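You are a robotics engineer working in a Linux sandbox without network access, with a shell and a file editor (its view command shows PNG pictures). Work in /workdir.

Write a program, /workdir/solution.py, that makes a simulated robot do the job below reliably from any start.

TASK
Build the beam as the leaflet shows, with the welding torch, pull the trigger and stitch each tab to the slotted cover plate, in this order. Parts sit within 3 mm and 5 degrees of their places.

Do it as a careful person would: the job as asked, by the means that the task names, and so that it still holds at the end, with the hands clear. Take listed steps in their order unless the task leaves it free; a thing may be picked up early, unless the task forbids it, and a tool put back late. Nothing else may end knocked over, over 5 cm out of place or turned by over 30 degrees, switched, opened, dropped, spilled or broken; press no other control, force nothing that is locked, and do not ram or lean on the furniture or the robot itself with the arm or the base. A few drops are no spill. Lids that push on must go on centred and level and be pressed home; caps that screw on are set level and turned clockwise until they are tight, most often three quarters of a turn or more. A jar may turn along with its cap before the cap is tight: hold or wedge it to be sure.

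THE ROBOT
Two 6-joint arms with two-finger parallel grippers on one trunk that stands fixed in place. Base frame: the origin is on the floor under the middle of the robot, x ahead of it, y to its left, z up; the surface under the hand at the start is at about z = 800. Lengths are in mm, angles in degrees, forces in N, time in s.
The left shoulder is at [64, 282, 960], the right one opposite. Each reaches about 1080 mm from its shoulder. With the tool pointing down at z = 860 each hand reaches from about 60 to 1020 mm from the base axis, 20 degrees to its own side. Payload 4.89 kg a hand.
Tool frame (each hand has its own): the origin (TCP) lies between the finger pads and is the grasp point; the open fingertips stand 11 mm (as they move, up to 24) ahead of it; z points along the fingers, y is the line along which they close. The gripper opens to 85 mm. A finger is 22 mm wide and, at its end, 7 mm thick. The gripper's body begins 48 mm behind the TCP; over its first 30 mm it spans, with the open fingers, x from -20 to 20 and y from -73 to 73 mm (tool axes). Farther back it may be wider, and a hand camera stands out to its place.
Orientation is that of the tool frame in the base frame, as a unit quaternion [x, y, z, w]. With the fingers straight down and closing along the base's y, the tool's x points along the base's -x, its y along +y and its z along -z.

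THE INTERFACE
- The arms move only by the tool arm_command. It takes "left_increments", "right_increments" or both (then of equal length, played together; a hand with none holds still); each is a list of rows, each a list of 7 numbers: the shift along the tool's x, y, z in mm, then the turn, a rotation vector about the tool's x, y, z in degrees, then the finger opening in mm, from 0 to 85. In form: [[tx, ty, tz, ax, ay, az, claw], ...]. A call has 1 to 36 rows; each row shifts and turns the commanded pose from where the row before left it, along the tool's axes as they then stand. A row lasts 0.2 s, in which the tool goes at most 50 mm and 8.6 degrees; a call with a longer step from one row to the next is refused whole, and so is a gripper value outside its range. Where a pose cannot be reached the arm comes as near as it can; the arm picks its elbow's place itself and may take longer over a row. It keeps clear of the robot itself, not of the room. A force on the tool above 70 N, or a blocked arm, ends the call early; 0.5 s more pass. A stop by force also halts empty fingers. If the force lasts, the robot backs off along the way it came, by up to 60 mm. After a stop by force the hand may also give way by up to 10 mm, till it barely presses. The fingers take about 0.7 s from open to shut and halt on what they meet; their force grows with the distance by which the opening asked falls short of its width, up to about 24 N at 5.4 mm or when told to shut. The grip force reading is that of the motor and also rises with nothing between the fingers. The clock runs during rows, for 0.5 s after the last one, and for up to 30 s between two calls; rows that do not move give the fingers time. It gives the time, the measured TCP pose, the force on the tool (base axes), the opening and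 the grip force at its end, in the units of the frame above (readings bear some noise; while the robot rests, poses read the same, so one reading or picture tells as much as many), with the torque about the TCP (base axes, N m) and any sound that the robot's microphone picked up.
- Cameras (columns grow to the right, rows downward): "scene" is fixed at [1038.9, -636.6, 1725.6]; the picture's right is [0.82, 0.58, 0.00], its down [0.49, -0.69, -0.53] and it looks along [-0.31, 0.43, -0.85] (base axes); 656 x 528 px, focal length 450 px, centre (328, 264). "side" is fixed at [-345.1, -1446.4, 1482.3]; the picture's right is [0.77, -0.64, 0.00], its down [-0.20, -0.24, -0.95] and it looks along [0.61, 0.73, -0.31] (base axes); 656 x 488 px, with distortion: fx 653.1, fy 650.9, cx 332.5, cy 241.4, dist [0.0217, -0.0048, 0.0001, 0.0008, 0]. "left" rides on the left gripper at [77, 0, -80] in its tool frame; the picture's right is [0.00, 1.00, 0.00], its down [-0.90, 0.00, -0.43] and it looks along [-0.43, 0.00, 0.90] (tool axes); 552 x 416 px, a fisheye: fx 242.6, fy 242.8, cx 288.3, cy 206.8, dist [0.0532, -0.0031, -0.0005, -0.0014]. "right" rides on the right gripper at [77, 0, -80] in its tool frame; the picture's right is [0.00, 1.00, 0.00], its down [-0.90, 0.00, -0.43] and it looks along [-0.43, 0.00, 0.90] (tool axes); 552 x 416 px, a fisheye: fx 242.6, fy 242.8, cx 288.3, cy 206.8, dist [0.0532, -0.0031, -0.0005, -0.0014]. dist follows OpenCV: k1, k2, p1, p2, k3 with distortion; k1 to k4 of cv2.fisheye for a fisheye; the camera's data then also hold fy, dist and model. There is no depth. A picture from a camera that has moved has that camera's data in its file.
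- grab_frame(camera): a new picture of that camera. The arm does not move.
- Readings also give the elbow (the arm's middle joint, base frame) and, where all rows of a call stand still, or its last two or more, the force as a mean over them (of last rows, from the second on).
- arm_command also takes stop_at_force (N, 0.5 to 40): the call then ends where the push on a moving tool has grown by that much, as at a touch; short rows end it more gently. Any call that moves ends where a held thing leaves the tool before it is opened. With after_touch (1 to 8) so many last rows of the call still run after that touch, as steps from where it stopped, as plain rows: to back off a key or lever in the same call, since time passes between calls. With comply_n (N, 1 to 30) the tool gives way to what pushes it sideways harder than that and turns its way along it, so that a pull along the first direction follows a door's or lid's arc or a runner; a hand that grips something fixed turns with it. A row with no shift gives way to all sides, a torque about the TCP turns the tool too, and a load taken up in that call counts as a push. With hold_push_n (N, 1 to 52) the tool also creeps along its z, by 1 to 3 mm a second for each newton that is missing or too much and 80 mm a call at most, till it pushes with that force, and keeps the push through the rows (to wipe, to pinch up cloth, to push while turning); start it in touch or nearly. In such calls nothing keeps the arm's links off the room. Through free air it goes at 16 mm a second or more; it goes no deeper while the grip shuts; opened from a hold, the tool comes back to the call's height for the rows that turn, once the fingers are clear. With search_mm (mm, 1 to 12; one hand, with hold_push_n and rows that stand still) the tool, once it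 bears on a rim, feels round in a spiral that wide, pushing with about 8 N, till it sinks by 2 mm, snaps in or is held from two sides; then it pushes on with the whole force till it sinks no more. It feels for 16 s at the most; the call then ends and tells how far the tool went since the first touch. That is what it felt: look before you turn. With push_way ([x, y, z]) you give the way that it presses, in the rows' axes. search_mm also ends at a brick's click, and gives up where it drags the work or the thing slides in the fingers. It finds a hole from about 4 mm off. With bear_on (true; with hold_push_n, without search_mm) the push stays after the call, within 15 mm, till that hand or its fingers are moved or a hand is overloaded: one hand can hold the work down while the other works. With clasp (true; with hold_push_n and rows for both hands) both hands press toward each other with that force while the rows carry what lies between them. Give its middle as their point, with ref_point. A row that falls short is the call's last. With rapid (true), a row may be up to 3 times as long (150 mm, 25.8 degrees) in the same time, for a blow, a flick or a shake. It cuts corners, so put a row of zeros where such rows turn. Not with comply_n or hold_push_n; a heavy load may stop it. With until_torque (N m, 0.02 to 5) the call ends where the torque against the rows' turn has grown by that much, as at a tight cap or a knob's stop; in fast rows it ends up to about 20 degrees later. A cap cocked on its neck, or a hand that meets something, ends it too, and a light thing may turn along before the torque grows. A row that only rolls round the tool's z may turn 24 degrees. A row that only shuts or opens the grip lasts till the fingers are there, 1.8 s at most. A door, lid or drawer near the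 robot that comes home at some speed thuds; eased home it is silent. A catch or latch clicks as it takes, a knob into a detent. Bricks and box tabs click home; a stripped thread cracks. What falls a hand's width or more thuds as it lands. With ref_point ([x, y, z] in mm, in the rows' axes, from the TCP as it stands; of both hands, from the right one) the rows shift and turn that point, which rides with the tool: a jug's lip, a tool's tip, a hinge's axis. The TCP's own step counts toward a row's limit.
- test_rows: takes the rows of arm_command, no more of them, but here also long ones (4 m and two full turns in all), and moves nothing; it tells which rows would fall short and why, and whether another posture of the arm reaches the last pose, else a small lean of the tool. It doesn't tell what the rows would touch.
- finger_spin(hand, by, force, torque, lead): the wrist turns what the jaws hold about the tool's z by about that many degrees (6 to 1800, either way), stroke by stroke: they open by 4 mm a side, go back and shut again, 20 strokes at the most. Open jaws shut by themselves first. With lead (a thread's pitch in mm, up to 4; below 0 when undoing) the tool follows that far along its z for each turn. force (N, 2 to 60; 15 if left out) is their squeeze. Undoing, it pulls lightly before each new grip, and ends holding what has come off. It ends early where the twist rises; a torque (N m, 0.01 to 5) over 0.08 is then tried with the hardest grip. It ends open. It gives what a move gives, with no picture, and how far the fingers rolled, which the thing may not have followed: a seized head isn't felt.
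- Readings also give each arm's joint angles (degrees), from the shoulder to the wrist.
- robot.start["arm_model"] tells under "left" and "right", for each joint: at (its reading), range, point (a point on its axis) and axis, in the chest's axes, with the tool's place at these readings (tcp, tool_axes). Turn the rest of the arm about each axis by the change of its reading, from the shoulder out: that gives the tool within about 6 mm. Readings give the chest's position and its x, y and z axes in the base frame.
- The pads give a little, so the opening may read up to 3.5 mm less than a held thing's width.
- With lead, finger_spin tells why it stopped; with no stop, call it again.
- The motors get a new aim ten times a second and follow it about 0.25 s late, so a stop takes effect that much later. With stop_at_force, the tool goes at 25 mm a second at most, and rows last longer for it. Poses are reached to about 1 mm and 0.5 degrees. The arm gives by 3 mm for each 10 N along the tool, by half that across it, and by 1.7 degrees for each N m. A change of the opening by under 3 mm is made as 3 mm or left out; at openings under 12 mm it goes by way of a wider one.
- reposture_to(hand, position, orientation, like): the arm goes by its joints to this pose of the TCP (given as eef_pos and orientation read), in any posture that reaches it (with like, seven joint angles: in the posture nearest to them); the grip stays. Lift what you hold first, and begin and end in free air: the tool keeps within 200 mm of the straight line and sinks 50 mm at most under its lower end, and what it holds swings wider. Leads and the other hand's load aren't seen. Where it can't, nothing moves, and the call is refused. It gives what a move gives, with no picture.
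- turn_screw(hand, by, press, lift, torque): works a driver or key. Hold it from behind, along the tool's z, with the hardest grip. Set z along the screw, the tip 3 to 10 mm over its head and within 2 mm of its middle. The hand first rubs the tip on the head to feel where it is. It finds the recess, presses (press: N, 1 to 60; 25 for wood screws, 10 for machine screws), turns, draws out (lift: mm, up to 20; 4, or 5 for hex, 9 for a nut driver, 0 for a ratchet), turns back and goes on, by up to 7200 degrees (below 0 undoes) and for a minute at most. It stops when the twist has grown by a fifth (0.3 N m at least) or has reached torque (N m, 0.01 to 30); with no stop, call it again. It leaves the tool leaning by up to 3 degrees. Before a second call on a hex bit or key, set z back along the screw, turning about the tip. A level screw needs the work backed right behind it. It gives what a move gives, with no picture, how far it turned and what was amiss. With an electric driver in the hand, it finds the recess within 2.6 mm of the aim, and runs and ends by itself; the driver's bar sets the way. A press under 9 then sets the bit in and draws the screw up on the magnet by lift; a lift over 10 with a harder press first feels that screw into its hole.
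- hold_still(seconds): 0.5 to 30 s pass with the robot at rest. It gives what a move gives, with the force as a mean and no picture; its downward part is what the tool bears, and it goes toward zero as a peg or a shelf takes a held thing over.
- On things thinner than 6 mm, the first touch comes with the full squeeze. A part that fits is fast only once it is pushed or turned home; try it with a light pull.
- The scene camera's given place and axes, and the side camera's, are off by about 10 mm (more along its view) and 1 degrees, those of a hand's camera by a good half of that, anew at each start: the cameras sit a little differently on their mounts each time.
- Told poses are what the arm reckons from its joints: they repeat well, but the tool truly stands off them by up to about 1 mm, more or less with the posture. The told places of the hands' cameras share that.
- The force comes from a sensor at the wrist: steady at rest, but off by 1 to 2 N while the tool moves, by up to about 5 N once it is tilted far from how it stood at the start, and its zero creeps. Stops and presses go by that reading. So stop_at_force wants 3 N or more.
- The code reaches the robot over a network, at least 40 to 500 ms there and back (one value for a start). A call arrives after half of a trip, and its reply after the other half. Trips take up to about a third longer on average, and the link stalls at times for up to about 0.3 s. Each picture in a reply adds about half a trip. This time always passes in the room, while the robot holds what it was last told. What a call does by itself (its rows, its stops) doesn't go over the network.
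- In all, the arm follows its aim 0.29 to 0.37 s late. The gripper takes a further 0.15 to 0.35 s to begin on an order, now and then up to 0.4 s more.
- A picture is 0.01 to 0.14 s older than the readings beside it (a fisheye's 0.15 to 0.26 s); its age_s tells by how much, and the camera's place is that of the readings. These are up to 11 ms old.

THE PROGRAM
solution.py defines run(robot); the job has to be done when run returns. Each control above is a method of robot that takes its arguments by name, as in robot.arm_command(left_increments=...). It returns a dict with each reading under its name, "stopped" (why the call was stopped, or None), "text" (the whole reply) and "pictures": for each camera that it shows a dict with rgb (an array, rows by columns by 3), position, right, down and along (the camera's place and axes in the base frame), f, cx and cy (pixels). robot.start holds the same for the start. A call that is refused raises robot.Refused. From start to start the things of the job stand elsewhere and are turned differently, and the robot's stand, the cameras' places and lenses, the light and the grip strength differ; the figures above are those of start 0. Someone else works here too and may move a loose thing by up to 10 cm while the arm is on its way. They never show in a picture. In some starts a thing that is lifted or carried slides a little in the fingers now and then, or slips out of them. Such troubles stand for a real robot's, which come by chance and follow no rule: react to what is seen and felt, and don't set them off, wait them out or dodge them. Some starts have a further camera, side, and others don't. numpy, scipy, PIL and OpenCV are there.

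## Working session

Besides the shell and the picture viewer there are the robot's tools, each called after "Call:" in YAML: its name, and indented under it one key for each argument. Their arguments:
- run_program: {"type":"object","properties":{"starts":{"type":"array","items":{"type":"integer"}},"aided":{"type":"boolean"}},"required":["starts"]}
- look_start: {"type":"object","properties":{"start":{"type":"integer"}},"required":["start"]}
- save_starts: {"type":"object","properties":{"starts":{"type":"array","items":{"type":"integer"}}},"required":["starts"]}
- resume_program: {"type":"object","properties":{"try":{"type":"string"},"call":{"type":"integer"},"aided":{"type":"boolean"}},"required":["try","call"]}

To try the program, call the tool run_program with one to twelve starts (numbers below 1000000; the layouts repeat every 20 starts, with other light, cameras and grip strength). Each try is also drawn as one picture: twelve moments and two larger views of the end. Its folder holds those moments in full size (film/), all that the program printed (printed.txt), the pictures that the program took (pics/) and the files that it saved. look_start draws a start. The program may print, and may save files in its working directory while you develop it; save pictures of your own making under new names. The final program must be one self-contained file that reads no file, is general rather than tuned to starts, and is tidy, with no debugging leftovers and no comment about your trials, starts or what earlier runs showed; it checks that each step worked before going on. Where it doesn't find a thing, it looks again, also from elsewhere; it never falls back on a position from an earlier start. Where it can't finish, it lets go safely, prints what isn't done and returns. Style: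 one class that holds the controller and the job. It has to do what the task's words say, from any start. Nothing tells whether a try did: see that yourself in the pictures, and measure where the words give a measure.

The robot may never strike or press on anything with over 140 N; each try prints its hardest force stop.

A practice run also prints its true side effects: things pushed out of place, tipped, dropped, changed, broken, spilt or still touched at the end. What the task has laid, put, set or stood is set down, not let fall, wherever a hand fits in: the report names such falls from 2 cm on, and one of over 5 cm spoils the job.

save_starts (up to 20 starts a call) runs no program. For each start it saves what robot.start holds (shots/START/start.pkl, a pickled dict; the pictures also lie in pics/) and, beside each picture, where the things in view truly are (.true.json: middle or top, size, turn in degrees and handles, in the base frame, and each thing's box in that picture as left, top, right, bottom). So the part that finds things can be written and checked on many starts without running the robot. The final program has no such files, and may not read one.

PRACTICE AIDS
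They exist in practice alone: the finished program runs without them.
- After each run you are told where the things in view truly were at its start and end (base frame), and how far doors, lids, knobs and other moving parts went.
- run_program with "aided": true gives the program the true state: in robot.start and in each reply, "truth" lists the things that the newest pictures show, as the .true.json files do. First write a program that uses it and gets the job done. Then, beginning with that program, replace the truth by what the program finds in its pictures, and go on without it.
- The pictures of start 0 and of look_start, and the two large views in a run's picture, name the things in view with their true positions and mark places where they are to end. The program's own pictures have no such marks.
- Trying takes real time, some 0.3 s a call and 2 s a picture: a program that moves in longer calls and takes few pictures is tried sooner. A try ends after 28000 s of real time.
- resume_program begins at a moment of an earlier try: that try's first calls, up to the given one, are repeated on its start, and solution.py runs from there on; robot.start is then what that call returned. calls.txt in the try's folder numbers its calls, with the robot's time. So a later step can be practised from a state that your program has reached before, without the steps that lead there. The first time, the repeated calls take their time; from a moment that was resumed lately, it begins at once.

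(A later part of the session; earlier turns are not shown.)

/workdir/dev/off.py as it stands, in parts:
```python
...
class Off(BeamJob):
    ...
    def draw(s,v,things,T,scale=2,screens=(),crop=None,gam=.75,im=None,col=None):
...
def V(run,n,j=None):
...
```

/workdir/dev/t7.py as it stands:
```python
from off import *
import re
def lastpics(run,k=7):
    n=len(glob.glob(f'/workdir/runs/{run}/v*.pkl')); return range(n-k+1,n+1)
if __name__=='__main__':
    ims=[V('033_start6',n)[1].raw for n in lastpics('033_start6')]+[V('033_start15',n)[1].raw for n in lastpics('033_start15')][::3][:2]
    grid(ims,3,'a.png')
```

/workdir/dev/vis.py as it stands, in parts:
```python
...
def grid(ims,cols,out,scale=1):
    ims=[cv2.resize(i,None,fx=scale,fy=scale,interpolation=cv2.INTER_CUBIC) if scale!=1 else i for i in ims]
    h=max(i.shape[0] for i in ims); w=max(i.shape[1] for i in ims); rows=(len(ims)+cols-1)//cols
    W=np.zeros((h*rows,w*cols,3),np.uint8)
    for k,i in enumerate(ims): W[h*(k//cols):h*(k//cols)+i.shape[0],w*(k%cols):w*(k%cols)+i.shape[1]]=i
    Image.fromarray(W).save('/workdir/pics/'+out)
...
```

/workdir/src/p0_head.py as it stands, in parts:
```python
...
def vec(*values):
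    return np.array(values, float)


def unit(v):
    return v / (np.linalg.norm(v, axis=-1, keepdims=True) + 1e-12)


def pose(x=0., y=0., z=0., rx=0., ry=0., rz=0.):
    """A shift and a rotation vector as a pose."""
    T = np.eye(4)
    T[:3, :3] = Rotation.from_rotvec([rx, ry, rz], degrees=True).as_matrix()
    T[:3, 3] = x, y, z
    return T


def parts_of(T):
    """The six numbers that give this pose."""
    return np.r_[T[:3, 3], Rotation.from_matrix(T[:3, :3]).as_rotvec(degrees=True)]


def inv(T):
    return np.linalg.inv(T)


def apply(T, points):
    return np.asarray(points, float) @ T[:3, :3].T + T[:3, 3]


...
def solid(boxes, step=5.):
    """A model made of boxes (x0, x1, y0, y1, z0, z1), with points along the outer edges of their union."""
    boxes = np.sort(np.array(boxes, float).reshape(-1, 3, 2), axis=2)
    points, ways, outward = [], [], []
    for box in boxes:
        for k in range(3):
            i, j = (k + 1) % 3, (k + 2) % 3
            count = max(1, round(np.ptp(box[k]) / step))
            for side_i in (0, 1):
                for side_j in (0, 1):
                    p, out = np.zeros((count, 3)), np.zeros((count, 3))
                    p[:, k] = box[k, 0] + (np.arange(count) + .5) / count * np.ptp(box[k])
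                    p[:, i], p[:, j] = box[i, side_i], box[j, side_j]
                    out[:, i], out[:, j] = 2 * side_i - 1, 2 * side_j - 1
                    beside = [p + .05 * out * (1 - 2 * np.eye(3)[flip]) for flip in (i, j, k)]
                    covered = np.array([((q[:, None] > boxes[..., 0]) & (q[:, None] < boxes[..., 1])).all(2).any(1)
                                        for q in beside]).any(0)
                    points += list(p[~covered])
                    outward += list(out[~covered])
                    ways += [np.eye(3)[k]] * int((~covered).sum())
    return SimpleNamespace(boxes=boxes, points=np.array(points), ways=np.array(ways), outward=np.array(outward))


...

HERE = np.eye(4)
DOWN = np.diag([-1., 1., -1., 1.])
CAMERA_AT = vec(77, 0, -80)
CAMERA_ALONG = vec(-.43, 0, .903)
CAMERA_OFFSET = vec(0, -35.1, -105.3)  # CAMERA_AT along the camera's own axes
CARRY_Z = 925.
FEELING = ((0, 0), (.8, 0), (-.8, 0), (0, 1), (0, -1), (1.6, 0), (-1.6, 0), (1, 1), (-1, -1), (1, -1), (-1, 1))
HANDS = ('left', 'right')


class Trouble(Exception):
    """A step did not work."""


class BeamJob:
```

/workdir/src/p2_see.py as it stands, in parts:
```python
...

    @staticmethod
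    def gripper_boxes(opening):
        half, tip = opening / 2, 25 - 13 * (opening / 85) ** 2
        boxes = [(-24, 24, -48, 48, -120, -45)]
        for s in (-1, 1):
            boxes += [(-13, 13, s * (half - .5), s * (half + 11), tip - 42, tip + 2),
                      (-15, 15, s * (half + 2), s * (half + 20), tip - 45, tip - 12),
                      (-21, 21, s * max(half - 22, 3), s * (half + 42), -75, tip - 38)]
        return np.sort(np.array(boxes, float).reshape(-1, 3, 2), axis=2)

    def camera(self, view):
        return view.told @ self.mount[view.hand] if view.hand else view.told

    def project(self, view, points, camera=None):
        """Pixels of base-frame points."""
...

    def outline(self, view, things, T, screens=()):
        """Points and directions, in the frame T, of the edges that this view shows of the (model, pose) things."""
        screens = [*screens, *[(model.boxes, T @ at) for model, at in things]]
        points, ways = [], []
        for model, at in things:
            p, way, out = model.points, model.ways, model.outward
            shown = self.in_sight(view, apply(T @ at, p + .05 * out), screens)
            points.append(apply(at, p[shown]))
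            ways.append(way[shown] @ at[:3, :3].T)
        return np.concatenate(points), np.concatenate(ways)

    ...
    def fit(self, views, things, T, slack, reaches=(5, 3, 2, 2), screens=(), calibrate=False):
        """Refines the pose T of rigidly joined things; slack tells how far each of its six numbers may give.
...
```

View /workdir/pics/a.png

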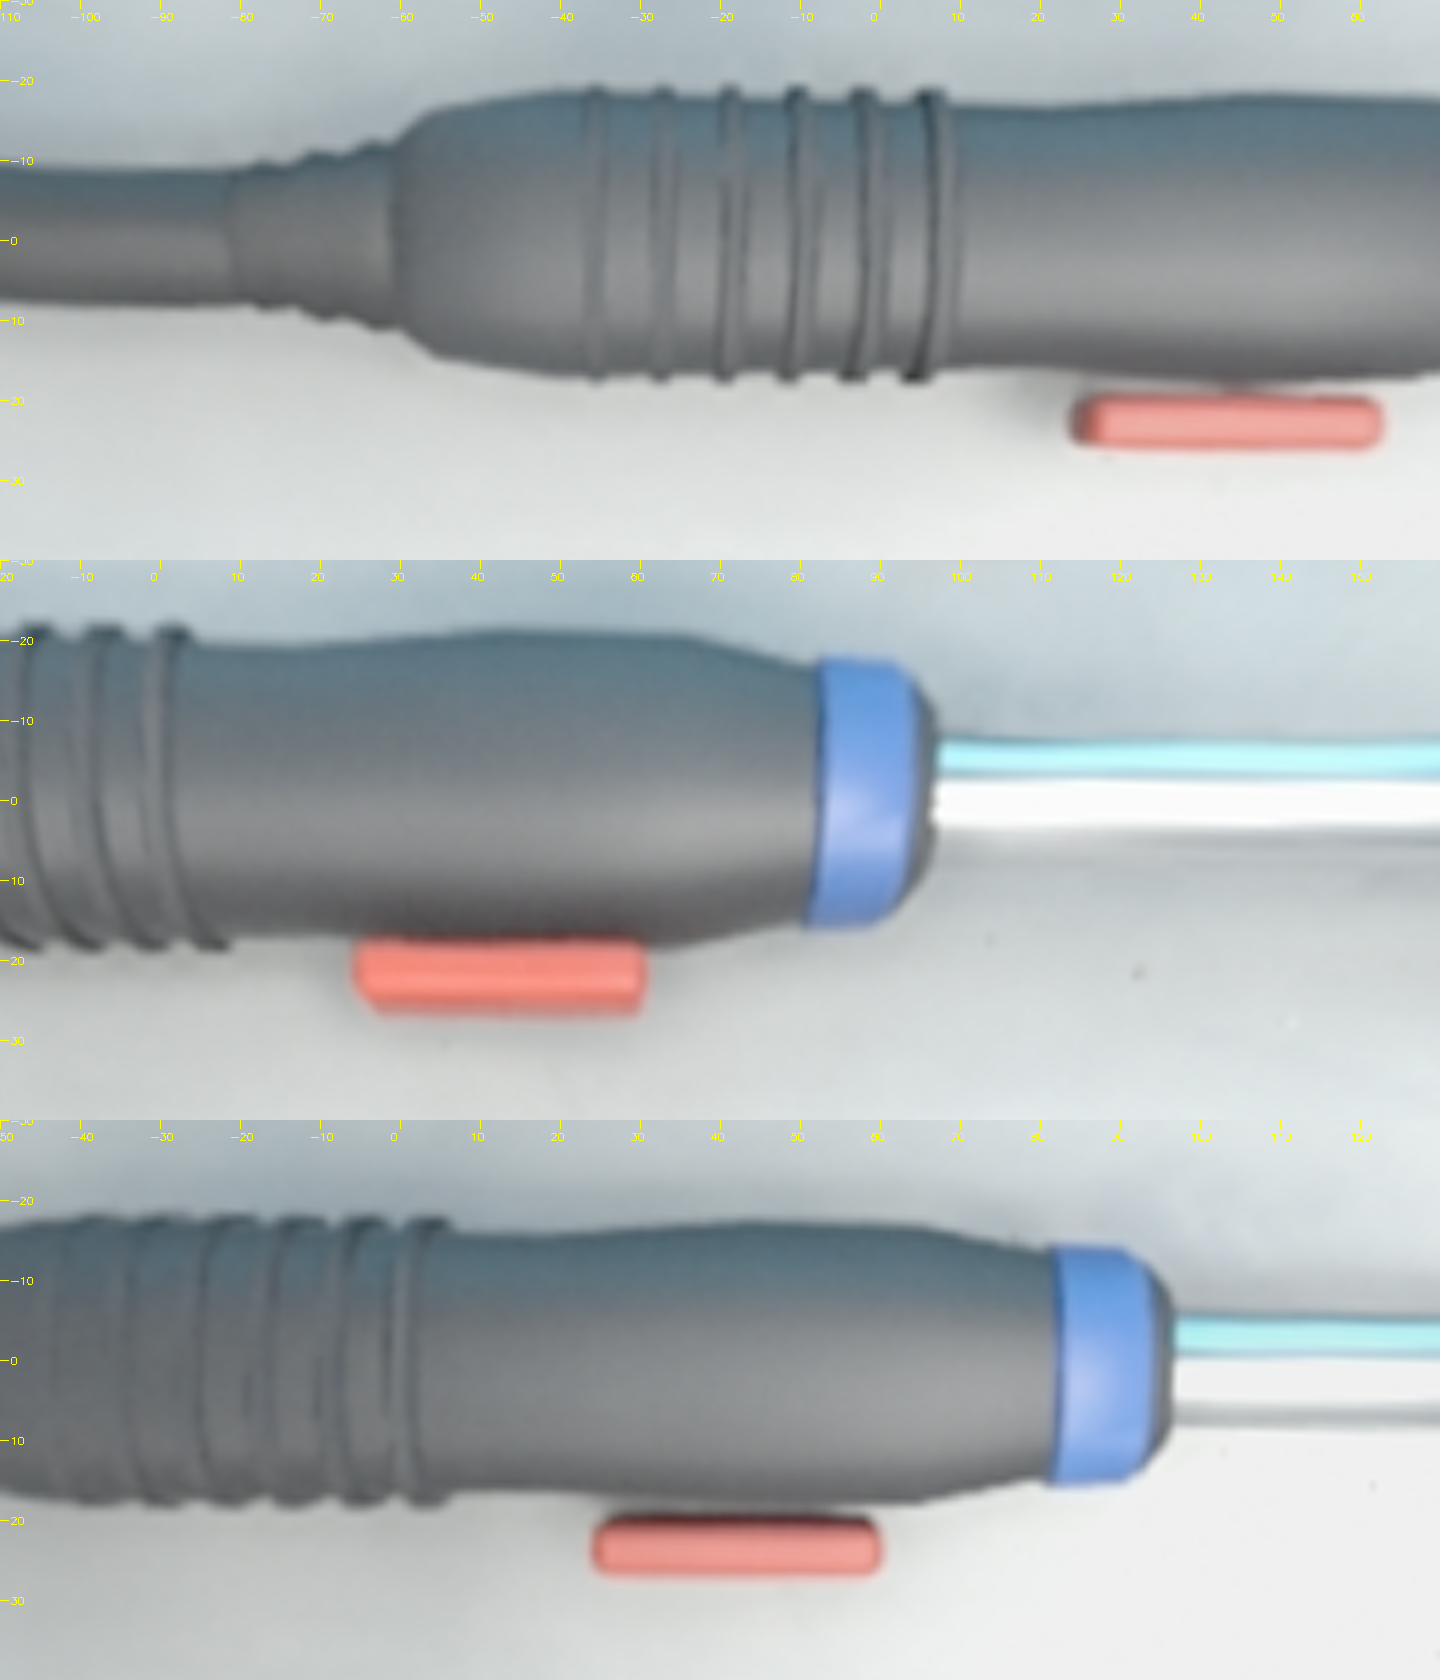

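View /workdir/pics/b.png

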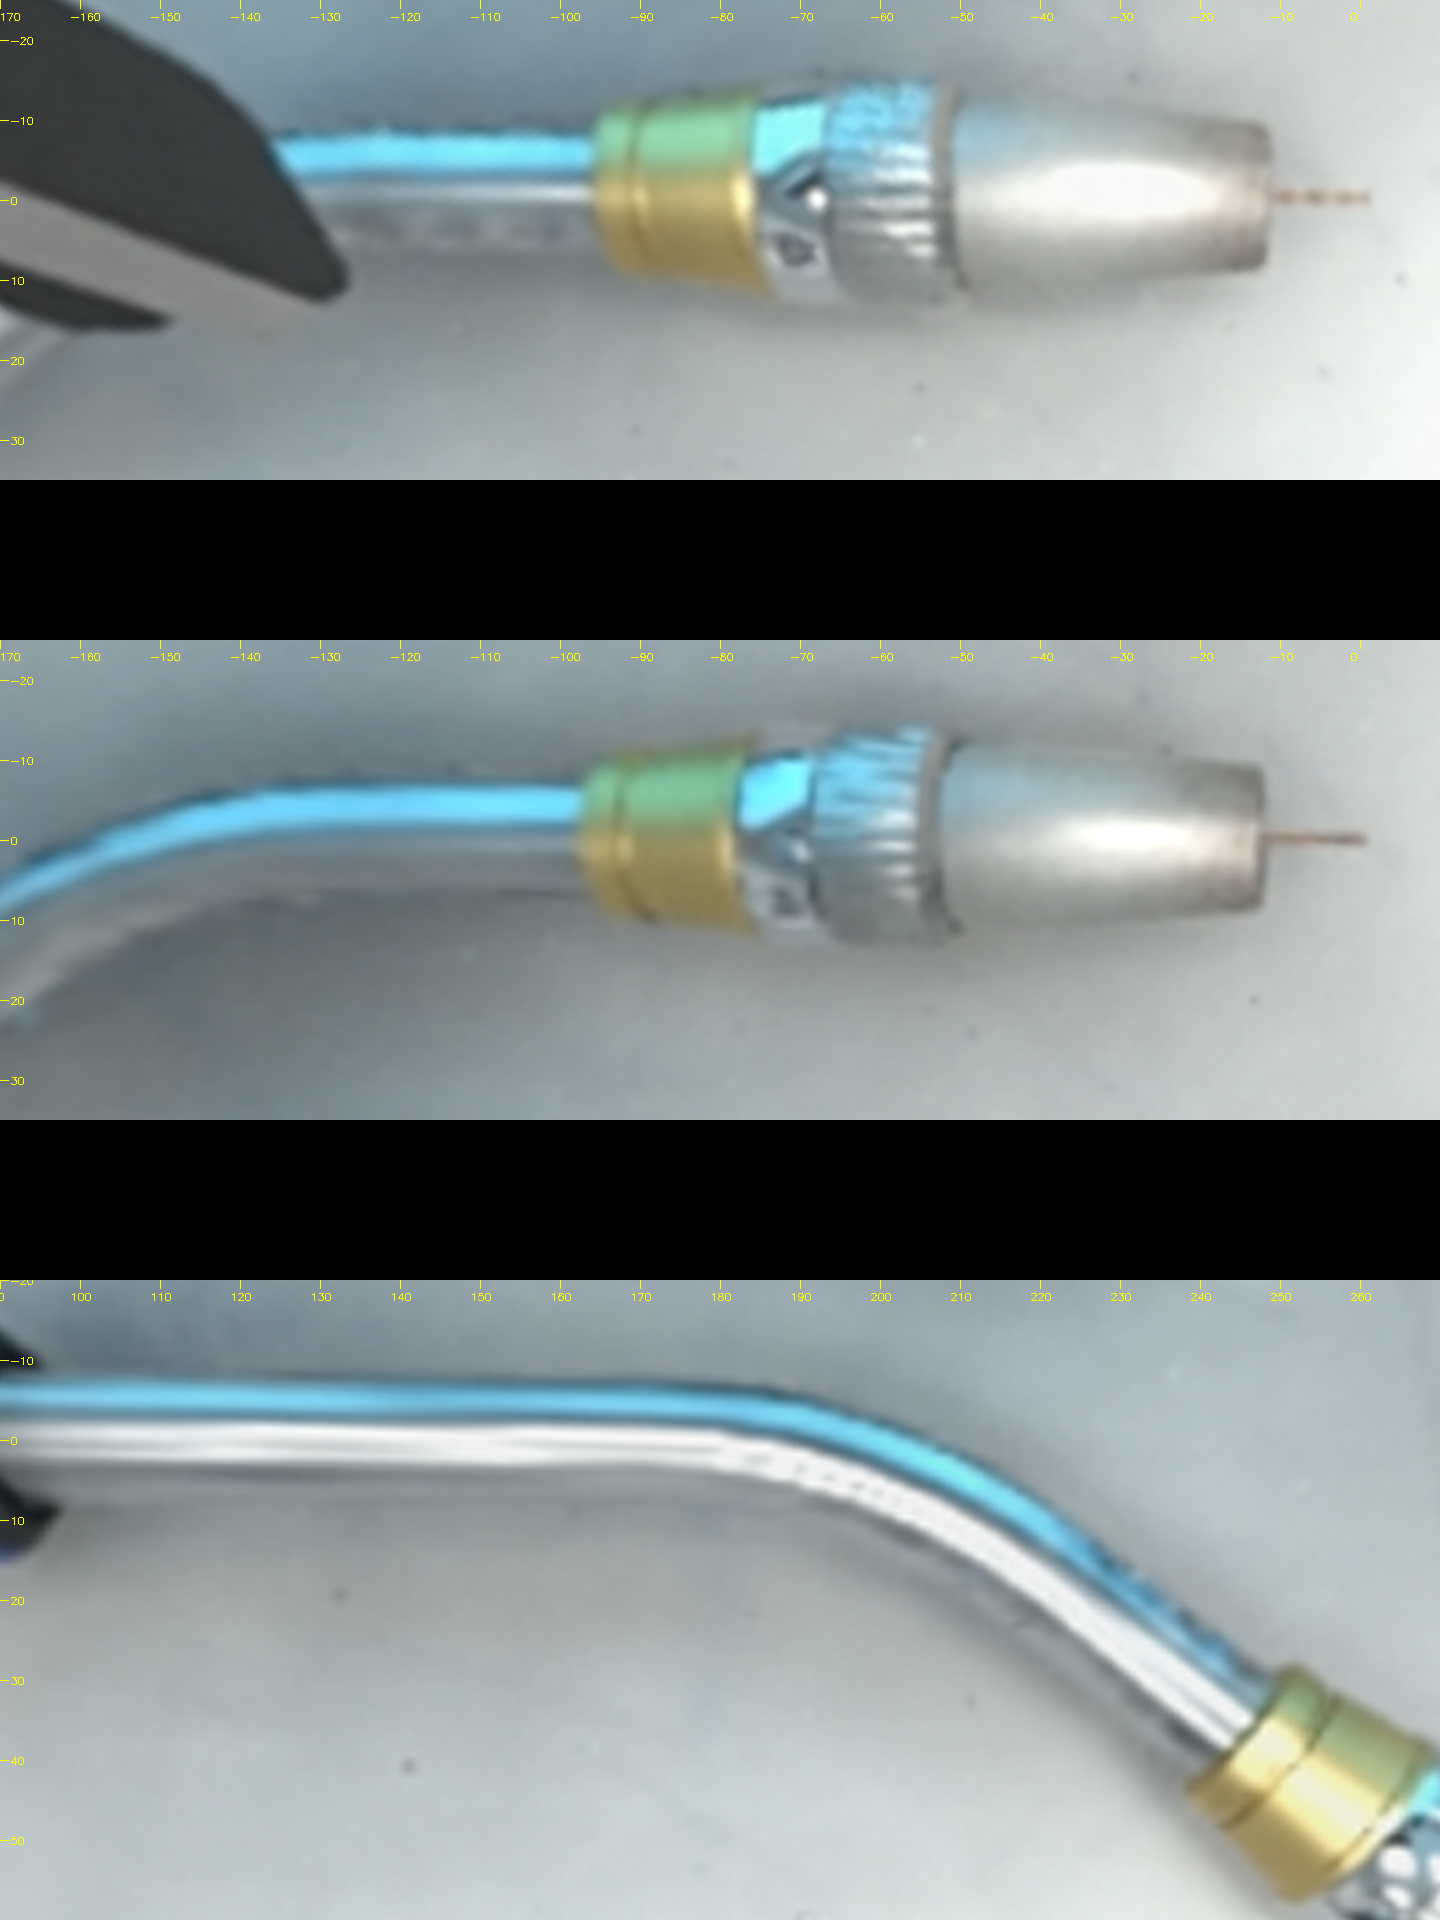

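```bash
cd /workdir; cat dev/e25.py dev/e26.py; ls runs | tail -22 | tr '\n' ' '; cat dev/k3.py dev/kin.py
```

```text
def run(robot):
    b = TX(robot); b.quiet = True
    B = ('left', 'right')
    b.O, b.F = A(760, -375, 870), tframe(2.5, -16.2, -1); b.adopt(b.O, b.F); b.grip['right'] = 70
    import io, contextlib
    def hush(f, *a, **k):
        with contextlib.redirect_stdout(io.StringIO()): return f(*a, **k)
    def line(tag):
        b.est(('scene', 'left')); r = b.last
        print(tag, angles(b.F), 'in', (b.pose('right')[1].T @ (b.O + b.F @ A(40, 0, 0) - b.pose('right')[0])).round(1), 'l', (b.F.T @ (b.pose('left')[0] - b.O)).round(0), 'Fr', (b.F.T @ r['right_force']).round(0), 'Tr', (b.F.T @ r['right_torque']).round(2)[0], 'w', r['right_grip_width'], r['right_finger_force'], 'trig', b.T.get('torch trigger', {}).get('now'), 't', r['time_s'], r['stopped'] or '')
    for ypr in ((-8, 30, 28), (-12, 20, 45), (-3, 42, 18), (-14, 12, 58)):
        hush(b.deep, 40, 22); line('grip'); O0, F0 = b.O.copy(), b.F.copy(); a0 = dict(b.aim)
        way = [(A(2, -4, 0), (670, -80, 955)), (A(*ypr) * .35, (660, -120, 930)), (A(*ypr) * .7, (645, -150, 905)), (A(*ypr), (635, -160, 880))]
        for q, p in way: hush(b.tip_to, p, tframe(*q), hands=B)
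        line(str(ypr))
        for k in range(3):
            for y in (-110, -160, -210, -260):
                hush(b.tip_to, (635, y, 880), hands=B); hush(b.tip_to, (635, y, 868), hands=B, still=5)
            line('   ')
        for q, p in way[::-1]: hush(b.tip_to, p, tframe(*q), hands=B)
        b.both(a0, 10, still=2); b.O, b.F = O0, F0; line('back')
        b.go('right', g=70, still=5); b.est(('scene', 'left'))
def run(robot):
    b = TX(robot); b.quiet = True
    T = robot.start['truth']
    def get(n, T): return [t for t in T if t['name'] == n]
    def truth(h): return robot.grab_frame(camera=h)['truth']
    J = np.array(get('beam jig', T)[0]['centre']); J[2] = 0
    BASE = {'left': A(60, 420, 0), 'right': A(60, -420, 0)}
    PARK = {'left': A(450, 330, 1050), 'right': A(450, -380, 1050)}
    for h in PARK: b.go(h, PARK[h], DOWN)
    def near(T, n, p):
        c = get(n, T)
        return min(c, key=lambda t: np.linalg.norm(np.array(t['centre']) - p)) if c else None
    b.go('left', J + A(-20, 200, 1050), DOWN); T = truth('left')
    rails = sorted(get('long notched rail', T), key=lambda t: t['centre'][1])
    ribs = sorted(get('short cross rib', T), key=lambda t: t['centre'][0])
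    jobs = [(rails[0], A(20, 0, 0)), (rails[1], A(-20, 0, 0))] + [(r, A(0, y, 0)) for r, y in zip(ribs, (-75, -25, 25, 75))] + [(get('slotted cover plate', T)[0], A(0, 0, 0))]
    cur = 'left'; ff = []
    for k, (t, off) in enumerate(jobs):
        n = t['name']; p = np.array(t['centre']); q = J + off
        d = {h: max(np.linalg.norm((p - BASE[h])[:2]), np.linalg.norm((q - BASE[h])[:2])) for h in BASE}
        h = 'left' if d['left'] < 900 else min(d, key=d.get)
        if cur and cur != h: b.go(cur, PARK[cur], DOWN)
        cur = h
        zp, zq, op = (838, 863, 70) if 'cover' in n else (855, 856, 22)
        Rp = Rz(t['yaw']) @ DOWN; Rq = DOWN if 'rib' in n else Rz(-90) @ DOWN
        b.go(h, A(p[0], p[1], 920), Rp, g=op)
        tt = truth(h); t2 = near(tt, n, p)
        if np.linalg.norm(np.array(t2['centre']) - t['centre']) > 1: print(k, 'MOVED', t['centre'], t['yaw'], t2['centre'], t2['yaw'], t2['tilt']); b.snap(h, f'moved{k}')
        p = np.array(t2['centre']); Rp = Rz(t2['yaw']) @ DOWN
        b.go(h, A(p[0], p[1], 900), Rp, g=op)
        b.go(h, A(p[0], p[1], zp), Rp, step=10, stop_at_force=8)
        b.go(h, g=0, still=5); ff.append(b.last[h + '_finger_force']); dz = p[2] - zp
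        def hand_off(tag):
            tt = truth(h); P, R = b.pose(h); t3 = near(tt, n, P - A(0, 0, 25)); e = np.array(t3['centre']) - P - A(0, 0, dz)
            if np.linalg.norm(e) > 1.8 or t3['tilt'] > 1.5: print(k, tag, 'in hand', (R.T @ e).round(1), 'tilt', t3['tilt'], 'w', b.last[h + '_grip_width'], b.last[h + '_finger_force'], t3['centre'], extra(b.last)); b.snap(h, f'slip{k}{tag}')
            jig = get('beam jig', tt)
            if jig and np.linalg.norm((jig[0]['centre'] - J)[:2]) > 1.5: print(k, 'JIG', jig[0]['centre'], jig[0]['yaw'])
            return e
        b.go(h, A(p[0], p[1], 910), step=15); hand_off('lift')
        b.go(h, A(q[0], q[1], 910), Rq, still=1); e = hand_off('carry') * [1, 1, 0]
        if np.linalg.norm(e) < 1.6: e = e * 0
        if np.linalg.norm(e) > 30: print('lost'); return
        b.go(h, A(q[0], q[1], zq - 3) - e, step=4, stop_at_force=8)
        if abs(b.pose(h)[0][2] - zq - 1.5) > 2: print(k, 'end', (b.pose(h)[0] - A(q[0], q[1], zq)).round(1), b.last[h + '_force'])
        b.go(h, g=op if 'cover' in n else 16, still=3)
        b.go(h, b.aim[h][0] * [1, 1, 0] + A(0, 0, 910), step=15)
    b.go(cur, PARK[cur], DOWN)
    b.go('right', J + A(150, -230, 950), DOWN); t = get('welding torch', truth('right'))
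    print('ff', ff, 'torch', t and t[0]['centre'] - J)
022_start0 023_start0 024_start0 025_start0 026_start0 027_start0 028_start0 029_start0 030_start1 030_start2 030_start3 030_start4 030_start5 030_start6 030_start7 030_start8 031_start6 032_start6 033_start15 033_start2 033_start6 033_start8 from kin import *
exec(open('tx.py').read().split('class TX')[0])
np.set_printoptions(suppress=True,precision=0,linewidth=200)
def skel(h,q):
    P,O,ax,pt=fk(h,q,True)
    w1=pt[4]; w2=P-242*O[:,2]
    T=lambda *v:P+O@A(*v)
    return {'upper':(pt[1],pt[2]-ax[2]*(ax[2]@(pt[2]-pt[1])),58),'fore':(pt[2],pt[3],45),'w0':(pt[3]+15*ax[3],w1,45),'w1':(w1-15*ax[4],w2,45),'w2':(w2-15*O[:,2],T(0,0,-130),42),
      'body':(T(0,0,-130),T(0,0,-85),38),'cam':(T(77,-10,-88),T(77,10,-88),20),'f1':(T(0,50,-60),T(0,22,10),12),'f2':(T(0,-50,-60),T(0,-22,10),12)}
def pts(c): return np.linspace(c[0],c[1],9)
def low(S): return min(((min(c[0][2],c[1][2])-c[2],k) for k,c in S.items() if k[0]!='f' or k=='fore'))
def gap(S,T): return min(((np.linalg.norm(pts(c)[:,None]-pts(d)[None],axis=2).min()-c[2]-d[2],k+'-'+l) for k,c in S.items() for l,d in T.items()))
def leaf(S,J):
    best=1e9
    for k,c in S.items():
        for p in pts(c):
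            q=p-J; d=np.linalg.norm([max(0,180+max(0,p[2]-800)*.3-q[0]),max(0,35-q[1],q[1]-455),max(0,p[2]-1065)])-c[2]; best=min(best,d)
    return best
def neck(F,O,lean,t,tilt):
    d=F@A(.788,.616,0); n=Rot.from_rotvec(d*np.radians(tilt)).apply(F[:,2]); return O+F@TIP-t*d,hand(d,None,n,lean,1)
def grip(F,O,at,lean,cam,psi):
    a,b,n=F.T; return O+F@A(at,0,0),hand(a,None,np.cos(np.radians(psi))*n-np.sin(np.radians(psi))*b,lean,cam)
JS=[A(635,-185,0),A(685,-185,0),A(735,-135,0),A(585,-135,0),A(585,-35,0),A(685,15,0)]
def solve(h,P,R):
    # roll of the last joint is free here: pick the nearest solution
    q,e=ik(h,P,R,it=120)
    return q,e
def check(ypr,L,Rr,Js=JS,tabs=(-75,75)):
    F=tframe(*ypr); w=dict(extl=0,extr=0,zl=1e9,zr=1e9,gap=1e9,leaf=1e9,err=0); qs=[]
    for J in Js:
        for y in tabs:
            O=J+A(0,y,857)-F@TIP; S={}; qq=[]
            for h,f in (('left',L),('right',Rr)):
                P,R=f(F,O); q,e=solve(h,P,R); S[h]=skel(h,q); qq+=list(q)
                w['ext'+h[0]]=max(w['ext'+h[0]],ext(h,P,R)[0]); w['z'+h[0]]=min(w['z'+h[0]],low(S[h])[0]); w['err']=max(w['err'],e); w['leaf']=min(w['leaf'],leaf(S[h],J))
            w['gap']=min(w['gap'],gap(S['left'],S['right'])[0]); qs.append(qq)
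    qs=np.array(qs)
    return {k:round(v) for k,v in w.items()},qs.min(0),qs.max(0)
if __name__=='__main__':
    for ypr in ((-10,25,40),(-15,35,25),(-20,45,15),(-10,45,15),(-25,30,35),(-30,40,30)):
        print(ypr,angles(tframe(*ypr))[3],'H',-tframe(*ypr)@TIP)
        for lean,tilt in ((0,0),(0,20),(0,-20),(20,0),(20,20)):
            w,a,b=check(ypr,lambda F,O:neck(F,O,lean,105,tilt),lambda F,O:grip(F,O,40,30,1,0),JS[1:4])
            print('  neck',lean,tilt,w,a[3:6],b[3:6])
        for lean,psi in ((-40,0),(-25,0),(-25,-25)):
            w,a,b=check(ypr,lambda F,O:grip(F,O,50,lean,-1,psi),lambda F,O:grip(F,O,-60,25,-1,0),JS[1:4])
            print('  P',lean,psi,w,a[3:6],b[3:6])
from base import *
M = pickle.load(open('/workdir/shots/0/start.pkl','rb'))['arm_model']
CH = A(0,0,960)
IDX=[0,1,3,4,5,6]
def fk(h,q,full=False):
    m=M[h]; R=np.eye(3); t=np.zeros(3); ax=[]; pt=[]
    for i,v in zip(IDX,q):
        a=np.array(m['axis'][i]); a=a/np.linalg.norm(a); p=np.array(m['point'][i])
        ax.append(R@a); pt.append(R@p+t+CH)
        Q=Rot.from_rotvec(a*np.radians(v-m['at'][i])).as_matrix()
        t=t+R@(p-Q@p); R=R@Q
    P=R@np.array(m['tcp'])+t+CH; O=R@np.array(m['tool_axes']).T
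    return (P,O,np.array(ax),np.array(pt)) if full else (P,O)
def home(h): return np.array(M[h]['at'])[IDX]
def ik(h,P,O,q=None,it=60):
    q=home(h) if q is None else q.copy(); rg=np.array(M[h]['range'])[IDX]
    for k in range(it):
        p,o,ax,pt=fk(h,q,True)
        e=np.r_[P-p,200*Rot.from_matrix(O@o.T).as_rotvec()]
        if np.linalg.norm(e)<0.1: break
        J=np.vstack([np.cross(ax,p-pt).T,200*ax.T])
        d=np.degrees(np.linalg.solve(J.T@J+25*np.eye(6),J.T@e)); d*=min(1,12/np.abs(d).max())
        q=np.clip(q+d,rg[:,0],rg[:,1])
    return q,np.linalg.norm(e)
def torch_frame(yaw,gam,roll):
    a=A(0,1,0); b=A(-1,0,0); n=A(0,0,1)
    Q=Rz(yaw)@Ry(-roll)@Rz(gam)
    return Q@a,Q@b,Q@n
def hand(a,b,n,lean,camside):
    z=np.sin(np.radians(lean))*a-np.cos(np.radians(lean))*n
    x=camside*(np.cos(np.radians(lean))*a+np.sin(np.radians(lean))*n)
    return np.array([x,np.cross(z,x),z]).T
def ext(h,P,O,flip=1):
    s=1 if h=='left' else -1
    W=P-242*O[:,2]-A(60,420*s,960); r=np.hypot(W[0],W[1]); d=127.
    rho=np.sqrt(r*r-d*d); th=np.arctan2(W[1],W[0])+s*np.arctan2(d,rho)
    u=A(np.cos(th),np.sin(th),0); l=s*A(np.sin(th),-np.cos(th),0)
    e=s*np.cross(l,O[:,2]); sn=np.linalg.norm(e); e=flip*e/sn
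    return np.hypot(rho-100*e@u,W[2]-100*e[2]),np.degrees(np.arccos(l@O[:,2])),np.degrees(np.arctan2(e[2],e@u))
```

```bash
cd /workdir; for r in 027_start0 028_start0 029_start0; do echo == $r; tail -n 14 runs/$r/printed.txt | cut -c1-330; done; ls runs/028_start0 runs/029_start0; cat dev/e24.py dev/e23.py dev/e22.py; grep -n "def hand" -A8 dev/base.py
```

```text
== 027_start0
neck [ 2.8 -1.7  0.  -1.3] tip [652. -65. 858.] slip [-0.   0.3  0.5] w 35.6 15.1 Fr [-2. -0. -9.] Fl [ 2. -2.  1.] Tr [ 0.1  -0.08  0.29] Tl [ 0.04 -0.06 -0.34] hold r [-12.  -1.   2.] l [232.  27.  -5.] []
free [ 3.1 -6.3 -3.4 -7.1] tip [652. -66. 867.] slip [ 3.5 -4.6  0.4] w 70.0 15.1 Fr [ 1. -1. -2.] Fl [-1. -0.  1.] Tr [ 0.17 -0.05  0.11] Tl [ 0.11 -0.19 -0.27] hold r [-9.  2. 25.] l [232.  28.  -5.] []
hung [  2.5 -16.2  -1.1 -13.4] tip [653. -68. 961.] slip [ -2.4 -10.   -0.2] w 70.0 15.1 Fr [ 1. -1. -2.] Fl [-3. -0. -5.] Tr [ 0.19 -0.07  0.08] Tl [ 0.05 -0.22 -0.17] hold r [-24.  -2. -14.] l [231.  28.  -5.] []
deep 30 30 f0 [0.2, 0.6, -1.3] [  2.5 -16.6  -0.6 -13.4] tip [653. -68. 961.] slip [-0.6 -0.4  0.1] w 44.5 15.1 Fr [-0.  0. -1.] Fl [-3. -0. -5.] Tr [-0.03  0.    0.03] Tl [ 0.11 -0.21 -0.24] hold r [ 29.   3. -29.] l [231.  28.  -5.] ['heard: click']
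    trig 4.0 in tool [  1.1   2.3 -29. ] ff 7.9
alone [ 1.  -6.9  0.6 -5.1] tip [659. -55. 906.] slip [-1.4  9.7 -1.5] w 42.0 55.2 Fr [-1. -0. -2.] Fl [-0. -0.  0.] Tr [ 0.01 -0.02 -0.02] Tl [ 0.06 -0.06  0.  ] hold r [ 34.   3. -25.] l [305.  59. 158.] []
(2, -4, 0) [  0.5 -13.2  -1.2 -11.1] tip [ 678.  -84. 1001.] slip [ 1.  -9.2 -1.4] w 41.2 55.2 Fr [-1. -0. -8.] Fl [ 0. -0.  0.] Tr [ 0.01  0.02 -0.21] Tl [ 0.06  0.02 -0.02] hold r [ 31.   3. -23.] l [330.  80.  59.] []
    trig 4.0 in tool [ -0.9   2.4 -22.9] [1.   0.04 0.  ]
(-3, 8, 8) [  0.9 -17.2   8.6  -8.4] tip [ 641. -129. 1054.] slip [ -0.3 -25.5   0.2] w 40.3 55.2 Fr [-2.  1. -8.] Fl [-0. -0.  0.] Tr [ 0.03 -0.19  0.11] Tl [ 0.05 -0.05 -0.01] hold r [ 23.   2. -16.] l [361.  42. -13.] []
    trig 4.0 in tool [ -0.5   1.4 -17.6] [ 0.9   0.03 -0.43]
(-6, 18, 20) [-0.4  6.   7.   9. ] tip [ 617. -126.  994.] slip [ 11.8 -12.9   2.6] w 39.5 55.2 Fr [ 1. -1. -8.] Fl [-0. -1.  0.] Tr [ 0.27 -1.41  0.36] Tl [ 0.07 -0.05  0.01] hold r [20.  1. -6.] l [350.   9.  63.] []
    trig 4.0 in tool [  4.8   2.  -10.3] [ 0.8   0.01 -0.6 ]
STOP stopped in row 8 (right hand): the held thing left the tool; the commanded pose is now the measured one
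(-8, 25, 30) [-2.  0. -0.  0.] tip [ 704. -100.  812.] slip [ 28.2 -25.9  -0.8] w 0.0 55.2 Fr [-0. -0.  4.] Fl [-0. -1.  1.] Tr [ 0.13 -0.46 -0.11] Tl [ 0.06 -0.01 -0.01] hold r [ -9.  90. 250.] l [331. 105. 250.] ['heard: thud', 'stopped in row 8 (right hand): the held thing left the tool; the commanded pose is now the measured
== 028_start0
(-20, 28, 38) [-20.2  27.7  37.9  44.5] tip [ 636. -160.  875.] slip [ 0.2 -0.2 -0.3] w 39.2 15.1 Fr [  6.  -5. -21.] Fl [ 3.  5. 13.] Tr [ 0.35 -0.15  0.02] Tl [-0.    0.22 -0.21] hold r [ 38.   2. -20.] l [230.  27.  -5.] []
    trig 4.0 in tool [  0.8   1.8 -20. ] 19.6
off left 5.8 []
off right 5.4 []
(-20, 28, 38) [-19.8  28.3  38.4  45.2] tip [ 635. -261.  874.] slip [-0.5  0.1  0.3] w 39.2 15.1 Fr [  6.  -6. -20.] Fl [ 4.  6. 12.] Tr [ 0.3  -0.18  0.12] Tl [ 0.04  0.25 -0.23] hold r [ 38.   2. -20.] l [230.  27.  -5.] []
    trig 4.0 in tool [  0.5   2.  -19.7] 20.1
off left 6.3 []
off right 5.2 []
(-20, 28, 38) [-19.8  27.7  38.1  44.6] tip [ 634. -109.  876.] slip [-0.2 -0.4 -0. ] w 39.2 15.1 Fr [  4.  -4. -22.] Fl [ 3.  4. 13.] Tr [ 0.31 -0.2   0.08] Tl [ 0.03  0.28 -0.29] hold r [ 37.   2. -19.] l [230.  27.  -5.] []
    trig 4.0 in tool [  1.1   1.9 -19.4] 20.3
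off left 6.0 []
off right 5.0 []
(-20, 28, 38) [-20.3  27.5  39.   45. ] tip [ 637. -259.  875.] slip [-0.8 -0.2 -0.6] w 39.2 15.1 Fr [  5.  -6. -21.] Fl [ 5.  6. 13.] Tr [ 0.28 -0.23  0.14] Tl [ 0.06  0.25 -0.32] hold r [ 38.   2. -19.] l [230.  27.  -6.] []
    trig 4.0 in tool [  0.8   1.6 -18.8] 20.2
== 029_start0
    [-12.1  17.9  37.8  37. ] in [ -0.5   1.2 -19.9] l [228.  25.  -8.] Fr [ -5.  -4. -19.] Tr 0.24 w 38.9 19.2 trig 4.0 t 373.4 
back [  2.7 -17.1  -6.  -17. ] in [ -0.9   1.7 -22.3] l [229.  25.  -7.] Fr [-10.  -1.  -3.] Tr 0.05 w 41.2 12.8 trig 4.0 t 387.3 
grip [  2.8 -17.7  -5.3 -17.1] in [ -4.8   2.2 -25.1] l [229.  25.  -7.] Fr [ 0. -1. -0.] Tr 0.17 w 41.7 12.6 trig 4.0 t 396.2 
(-3, 42, 18) [-2.7 40.6 18.2 41.2] in [ -4.1   1.7 -23. ] l [228.  25.  -9.] Fr [  1.  -1. -19.] Tr 0.19 w 40.3 15.9 trig 4.0 t 407.1 
    [-3.  41.2 18.4 41.7] in [ -3.9   1.7 -22.5] l [227.  25.  -8.] Fr [  1.  -5. -17.] Tr 0.43 w 40.3 17.7 trig 4.0 t 424.6 
    [-3.3 41.2 19.2 42.2] in [ -3.8   2.2 -21.9] l [227.  25.  -9.] Fr [  1.  -5. -17.] Tr 0.31 w 40.0 18.9 trig 4.0 t 444.2 
    [-3.4 41.4 18.3 41.8] in [ -4.    1.9 -20.8] l [227.  25.  -9.] Fr [  1.  -5. -18.] Tr 0.33 w 39.5 20.3 trig 4.0 t 463.8 
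back [  2.3 -17.7  -1.2 -14.6] in [ -4.5   2.5 -23.1] l [228.  26.  -9.] Fr [-8. -1. -2.] Tr 0.27 w 42.0 13.5 trig 4.0 t 478.0 
grip [  2.2 -18.   -1.8 -15.2] in [ -8.4   2.2 -24.8] l [228.  25.  -9.] Fr [-1. -1. -1.] Tr 0.13 w 41.7 12.5 trig 4.0 t 485.9 
(-14, 12, 58) [-14.1  11.5  52.5  39.5] in [ -8.3   1.4 -20.7] l [227.  24. -11.] Fr [  2.   5. -20.] Tr 0.0 w 39.5 20.2 trig 4.1 t 496.5 
    [-14.   11.7  50.3  38.6] in [ -8.1   1.8 -18.6] l [227.  24. -11.] Fr [  2.   2. -19.] Tr 0.07 w 39.5 21.7 trig 4.1 t 514.1 
    [-13.4  11.2  49.9  37.9] in [ -8.3   1.9 -17. ] l [227.  23. -11.] Fr [  2.   2. -19.] Tr 0.09 w 39.2 23.4 trig 4.1 t 533.6 
    [-11.4   9.3  46.4  34.6] in [ -7.7   1.6 -13.7] l [225.  21. -17.] Fr [ -1.  -0. -18.] Tr 0.11 w 39.5 23.4 trig 4.1 t 553.2 
back [  1.6 -19.6  -9.1 -20.8] in [-6.9  1.8 -7.5] l [223.  22. -18.] Fr [10.  3.  6.] Tr 0.11 w 39.5 23.5 trig 4.1 t 567.5 
runs/028_start0:
calls.txt
film
film.png
pics
printed.txt
snap_a.pkl
snap_as.pkl
snap_l.pkl
snap_r.pkl
solution.py

runs/029_start0:
calls.txt
film
film.png
pics
printed.txt
solution.py
def run(robot):
    b = TX(robot); b.quiet = True
    B = ('left', 'right')
    b.O, b.F = A(760, -375, 870), tframe(2.5, -16.2, -1); b.adopt(b.O, b.F); b.grip['right'] = 70
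    b.deep(40, 21)
    for q in ((2, -4, 0, 670, -80, 955), (-5, 8, 8, 660, -120, 925), (-12, 18, 20, 645, -140, 905), (-17, 25, 30, 640, -160, 890), (-20, 28, 38, 635, -160, 875), (-20, 28, 38, 635, -260, 875), (-20, 28, 38, 635, -110, 875), (-20, 28, 38, 635, -260, 875)):
        b.tip_to(q[3:], tframe(*q[:3]), hands=B, still=3)
        if not b.state(str(q[:3])): break
        print('    trig', b.T.get('torch trigger', {}).get('now'), 'in tool', (b.pose('right')[1].T @ (b.O + b.F @ A(40, 0, 0) - b.pose('right')[0])).round(1), b.last['right_finger_force'])
    b.snap('scene', 'a'); b.snap('side', 'as'); b.snap('left', 'l'); b.snap('right', 'r')
def run(robot):
    b = TX(robot); b.quiet = True
    b.hang(935)
    b.deep(30, 30)
    b.go('left', g=55, still=4); b.go('left', b.aim['left'][0] + A(-30, 60, 130)); b.state('alone')
    for q in ((2, -4, 0, 670, -80, 955), (-3, 8, 8, 660, -120, 935), (-6, 18, 20, 645, -140, 925), (-8, 25, 30, 640, -160, 910), (-10, 28, 38, 635, -160, 895), (-10, 28, 38, 635, -260, 895), (-10, 28, 38, 635, -110, 895)):
        b.tip_to(q[3:], tframe(*q[:3]), still=3)
        if not b.state(str(q[:3])): break
        print('    trig', b.T.get('torch trigger', {}).get('now'), 'in tool', (b.pose('right')[1].T @ (b.O + b.F @ A(30, 0, 0) - b.pose('right')[0])).round(1), (b.pose('right')[1].T @ b.F[:, 0]).round(2))
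    b.snap('scene', 'a'); b.snap('side', 'as'); b.snap('left', 'l'); b.snap('right', 'r')
def run(robot):
    b = TX(robot); b.quiet = True
    b.hang(935)
    for at, dp in ((44, 8), (44, 16), (44, 22), (44, 28), (10, 28), (-25, 28)):
        b.deep(at, dp); b.snap('right', f'r{at}_{dp}')
        b.go('right', g=70, still=4); b.est(('scene', 'left'))
62:def hand(a, b, n, lean, camside):
63-    z = np.sin(np.radians(lean)) * a - np.cos(np.radians(lean)) * n
64-    x = camside * (np.cos(np.radians(lean)) * a + np.sin(np.radians(lean)) * n)
65-    return np.array([x, np.cross(z, x), z]).T
66-def extra(r): return [l[:200] for l in r['text'].split('\n') if not l.startswith(('left_', 'right_', 'chest', 'time', 'stops so', 'left joints allow', 'right joints allow', 'taken'))]
```

```bash
cd /workdir; python - <<'E'
s=open('src/p0_head.py').read()
s=s.replace("""    return SimpleNamespace(boxes=boxes, points=np.array(points), ways=np.array(ways), outward=np.array(outward))
""","""    return SimpleNamespace(boxes=boxes, points=np.array(points), ways=np.array(ways), outward=np.array(outward),
                           flanks=None)


def lathed(flanks, rings, core, step=3.):
    \"\"\"A model that is round about x, from its flanks (x0, radius0, x1, radius1), edges (x, radius) and core box.\"\"\"
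    turn = np.radians(np.arange(0, 360, 12))
    circle = np.stack([0 * turn, np.cos(turn), np.sin(turn)], 1)
    outward = np.concatenate([circle] * len(rings))
    points = np.concatenate([vec(x, 0, 0) + radius * circle for x, radius in rings])
    samples = [(x0 + k * (x1 - x0), r0 + k * (r1 - r0), (r1 - r0) / (x1 - x0)) for x0, r0, x1, r1 in flanks
               for k in np.arange(.5 * step, x1 - x0, step) / (x1 - x0)]
    return SimpleNamespace(boxes=vec(*core).reshape(1, 3, 2), points=points, ways=np.cross(vec(1, 0, 0), outward),
                           outward=outward, flanks=np.array(samples))
""")
s=s.replace("""
HERE = np.eye(4)
""","""
HERE = np.eye(4)

# The torch's x runs along its handle, and its y points to the trigger. The nozzle's origin is the wire's tip.
HANDLE = lathed([(-55, 15.2, -41, 17.6), (-38, 17.9, 6, 17.9), (9, 16.3, 21, 16.1), (21, 16.1, 45, 17.5),
                 (45, 17.5, 65, 17.2), (65, 17.2, 80, 14.3), (82, 14.9, 90, 14.8)],
                [(81.5, 14.8), (92, 12.5)], (-58, 92, -11, 11, -11, 11))
TRIGGER = solid([(24.8, 60.5, 19.7, 26.3, -6.5, 6.5)], 3)
NOZZLE = lathed([(-93, 9.8, -76, 12), (-66, 12.7, -53, 13), (-50, 11.5, -33, 11), (-33, 11, -14, 8.9)],
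                [(-95, 9.3), (-76.5, 12), (-52, 12.5), (-13.2, 8.8)], (-95, -14, -6, 6, -6, 6), 2)
TIP = pose(316, 93, 0, rz=38)
TORCH = [(HANDLE, HERE), (TRIGGER, HERE), (NOZZLE, TIP)]

""")
open('src/p0_head.py','w').write(s)
s=open('src/p2_see.py').read()
s=s.replace("""            p, way, out = model.points, model.ways, model.outward
""","""            p, way, out = model.points, model.ways, model.outward
            if model.flanks is not None:
                p, way, out = self.round_edges(model, apply(inv(T @ at), self.camera(view)[:3, 3]))
""")
s=s.replace("""    def outline(""","""    @staticmethod
    def round_edges(model, eye):
        \"\"\"The near halves of a lathed model's rings, and its silhouette, as seen from eye.\"\"\"
        near = (unit(eye - model.points) * model.outward).sum(1) > .2
        edges = [(model.points[near], model.ways[near], model.outward[near])]
        x, radius, slope = model.flanks.T[..., None]
        axis, toward = vec(1, 0, 0), unit(eye * (0, 1, 1))
        lean = np.clip((radius + slope * (eye[0] - x)) / np.hypot(eye[1], eye[2]), -1, 1)
        for side in (-1, 1):
            out = lean * toward + side * np.sqrt(1 - lean ** 2) * np.cross(axis, toward)
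            edges.append((x * axis + radius * out, axis + slope * out, out))
        return [np.concatenate(column) for column in zip(*edges)]

    def outline(""")
open('src/p2_see.py','w').write(s)
E
cat > dev/t9.py <<'E'
from off import *
from t7 import lastpics
ims=[]
for run,J in (('033_start6',(585,-35)),('033_start2',(585,-135)),('033_start8',(585,-135)),('033_start15',(735,-135))):
    ns=list(lastpics(run)); vs=[V(run,n)[1] for n in ns]; j=V(run,ns[0])[0]
    T0=pose(J[0]+197,J[1]-276,818,rz=87.7)
    H,sh=j.fit(vs[1:5],TORCH[:2],T0,(5,5,5,5,3,3),(4,3,2,2))
    N,sn=j.fit(vs[4:],[(NOZZLE,HERE)],T0@pose(z=-5)@TIP,(5,5,5,0,3,3),(3,2,2,2))
    print(run,'H',parts_of(inv(T0)@H),round(sh,2),'N',parts_of(inv(T0)@N),round(sn,2),'rel',parts_of(inv(H)@N))
    if run=='033_start2':
        ims=[j.draw(v,TORCH[:2],H,3,crop='auto') for v in vs[1:4]]+[j.draw(v,[(NOZZLE,HERE)],N,4,crop='auto') for v in vs[4:]]
grid(ims,3,'a.png')
E
cd dev; python t9.py
```

```text
033_start6 H [-0.73  0.09 -1.08 -2.07 -0.21  0.29] 0.79 N [316.58  93.26  -5.23  -0.3    0.86  38.33] 0.61 rel [317.76  91.69  -1.96   1.77   0.37  38.06]
033_start2 H [-1.08 -0.01 -1.3  -0.72 -0.37  0.09] 0.74 N [317.08  92.93  -4.81   0.24  -0.7   37.61] 0.62 rel [318.29  92.47  -4.41   1.05  -0.58  37.51]
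033_start8 H [-1.65  0.44 -1.08 -0.83 -0.46  0.18] 0.78 N [316.33  93.77  -5.13   0.02  -0.05  38.33] 0.67 rel [318.24  92.37  -5.23   0.97   0.11  38.14]
033_start15 H [-0.2   0.36 -0.32 -3.63 -0.28  0.08] 0.73 N [315.7   93.91  -3.5    0.43  -1.24  39.3 ] 0.62 rel [316.02  93.15   1.19   4.01  -2.21  39.17]
```

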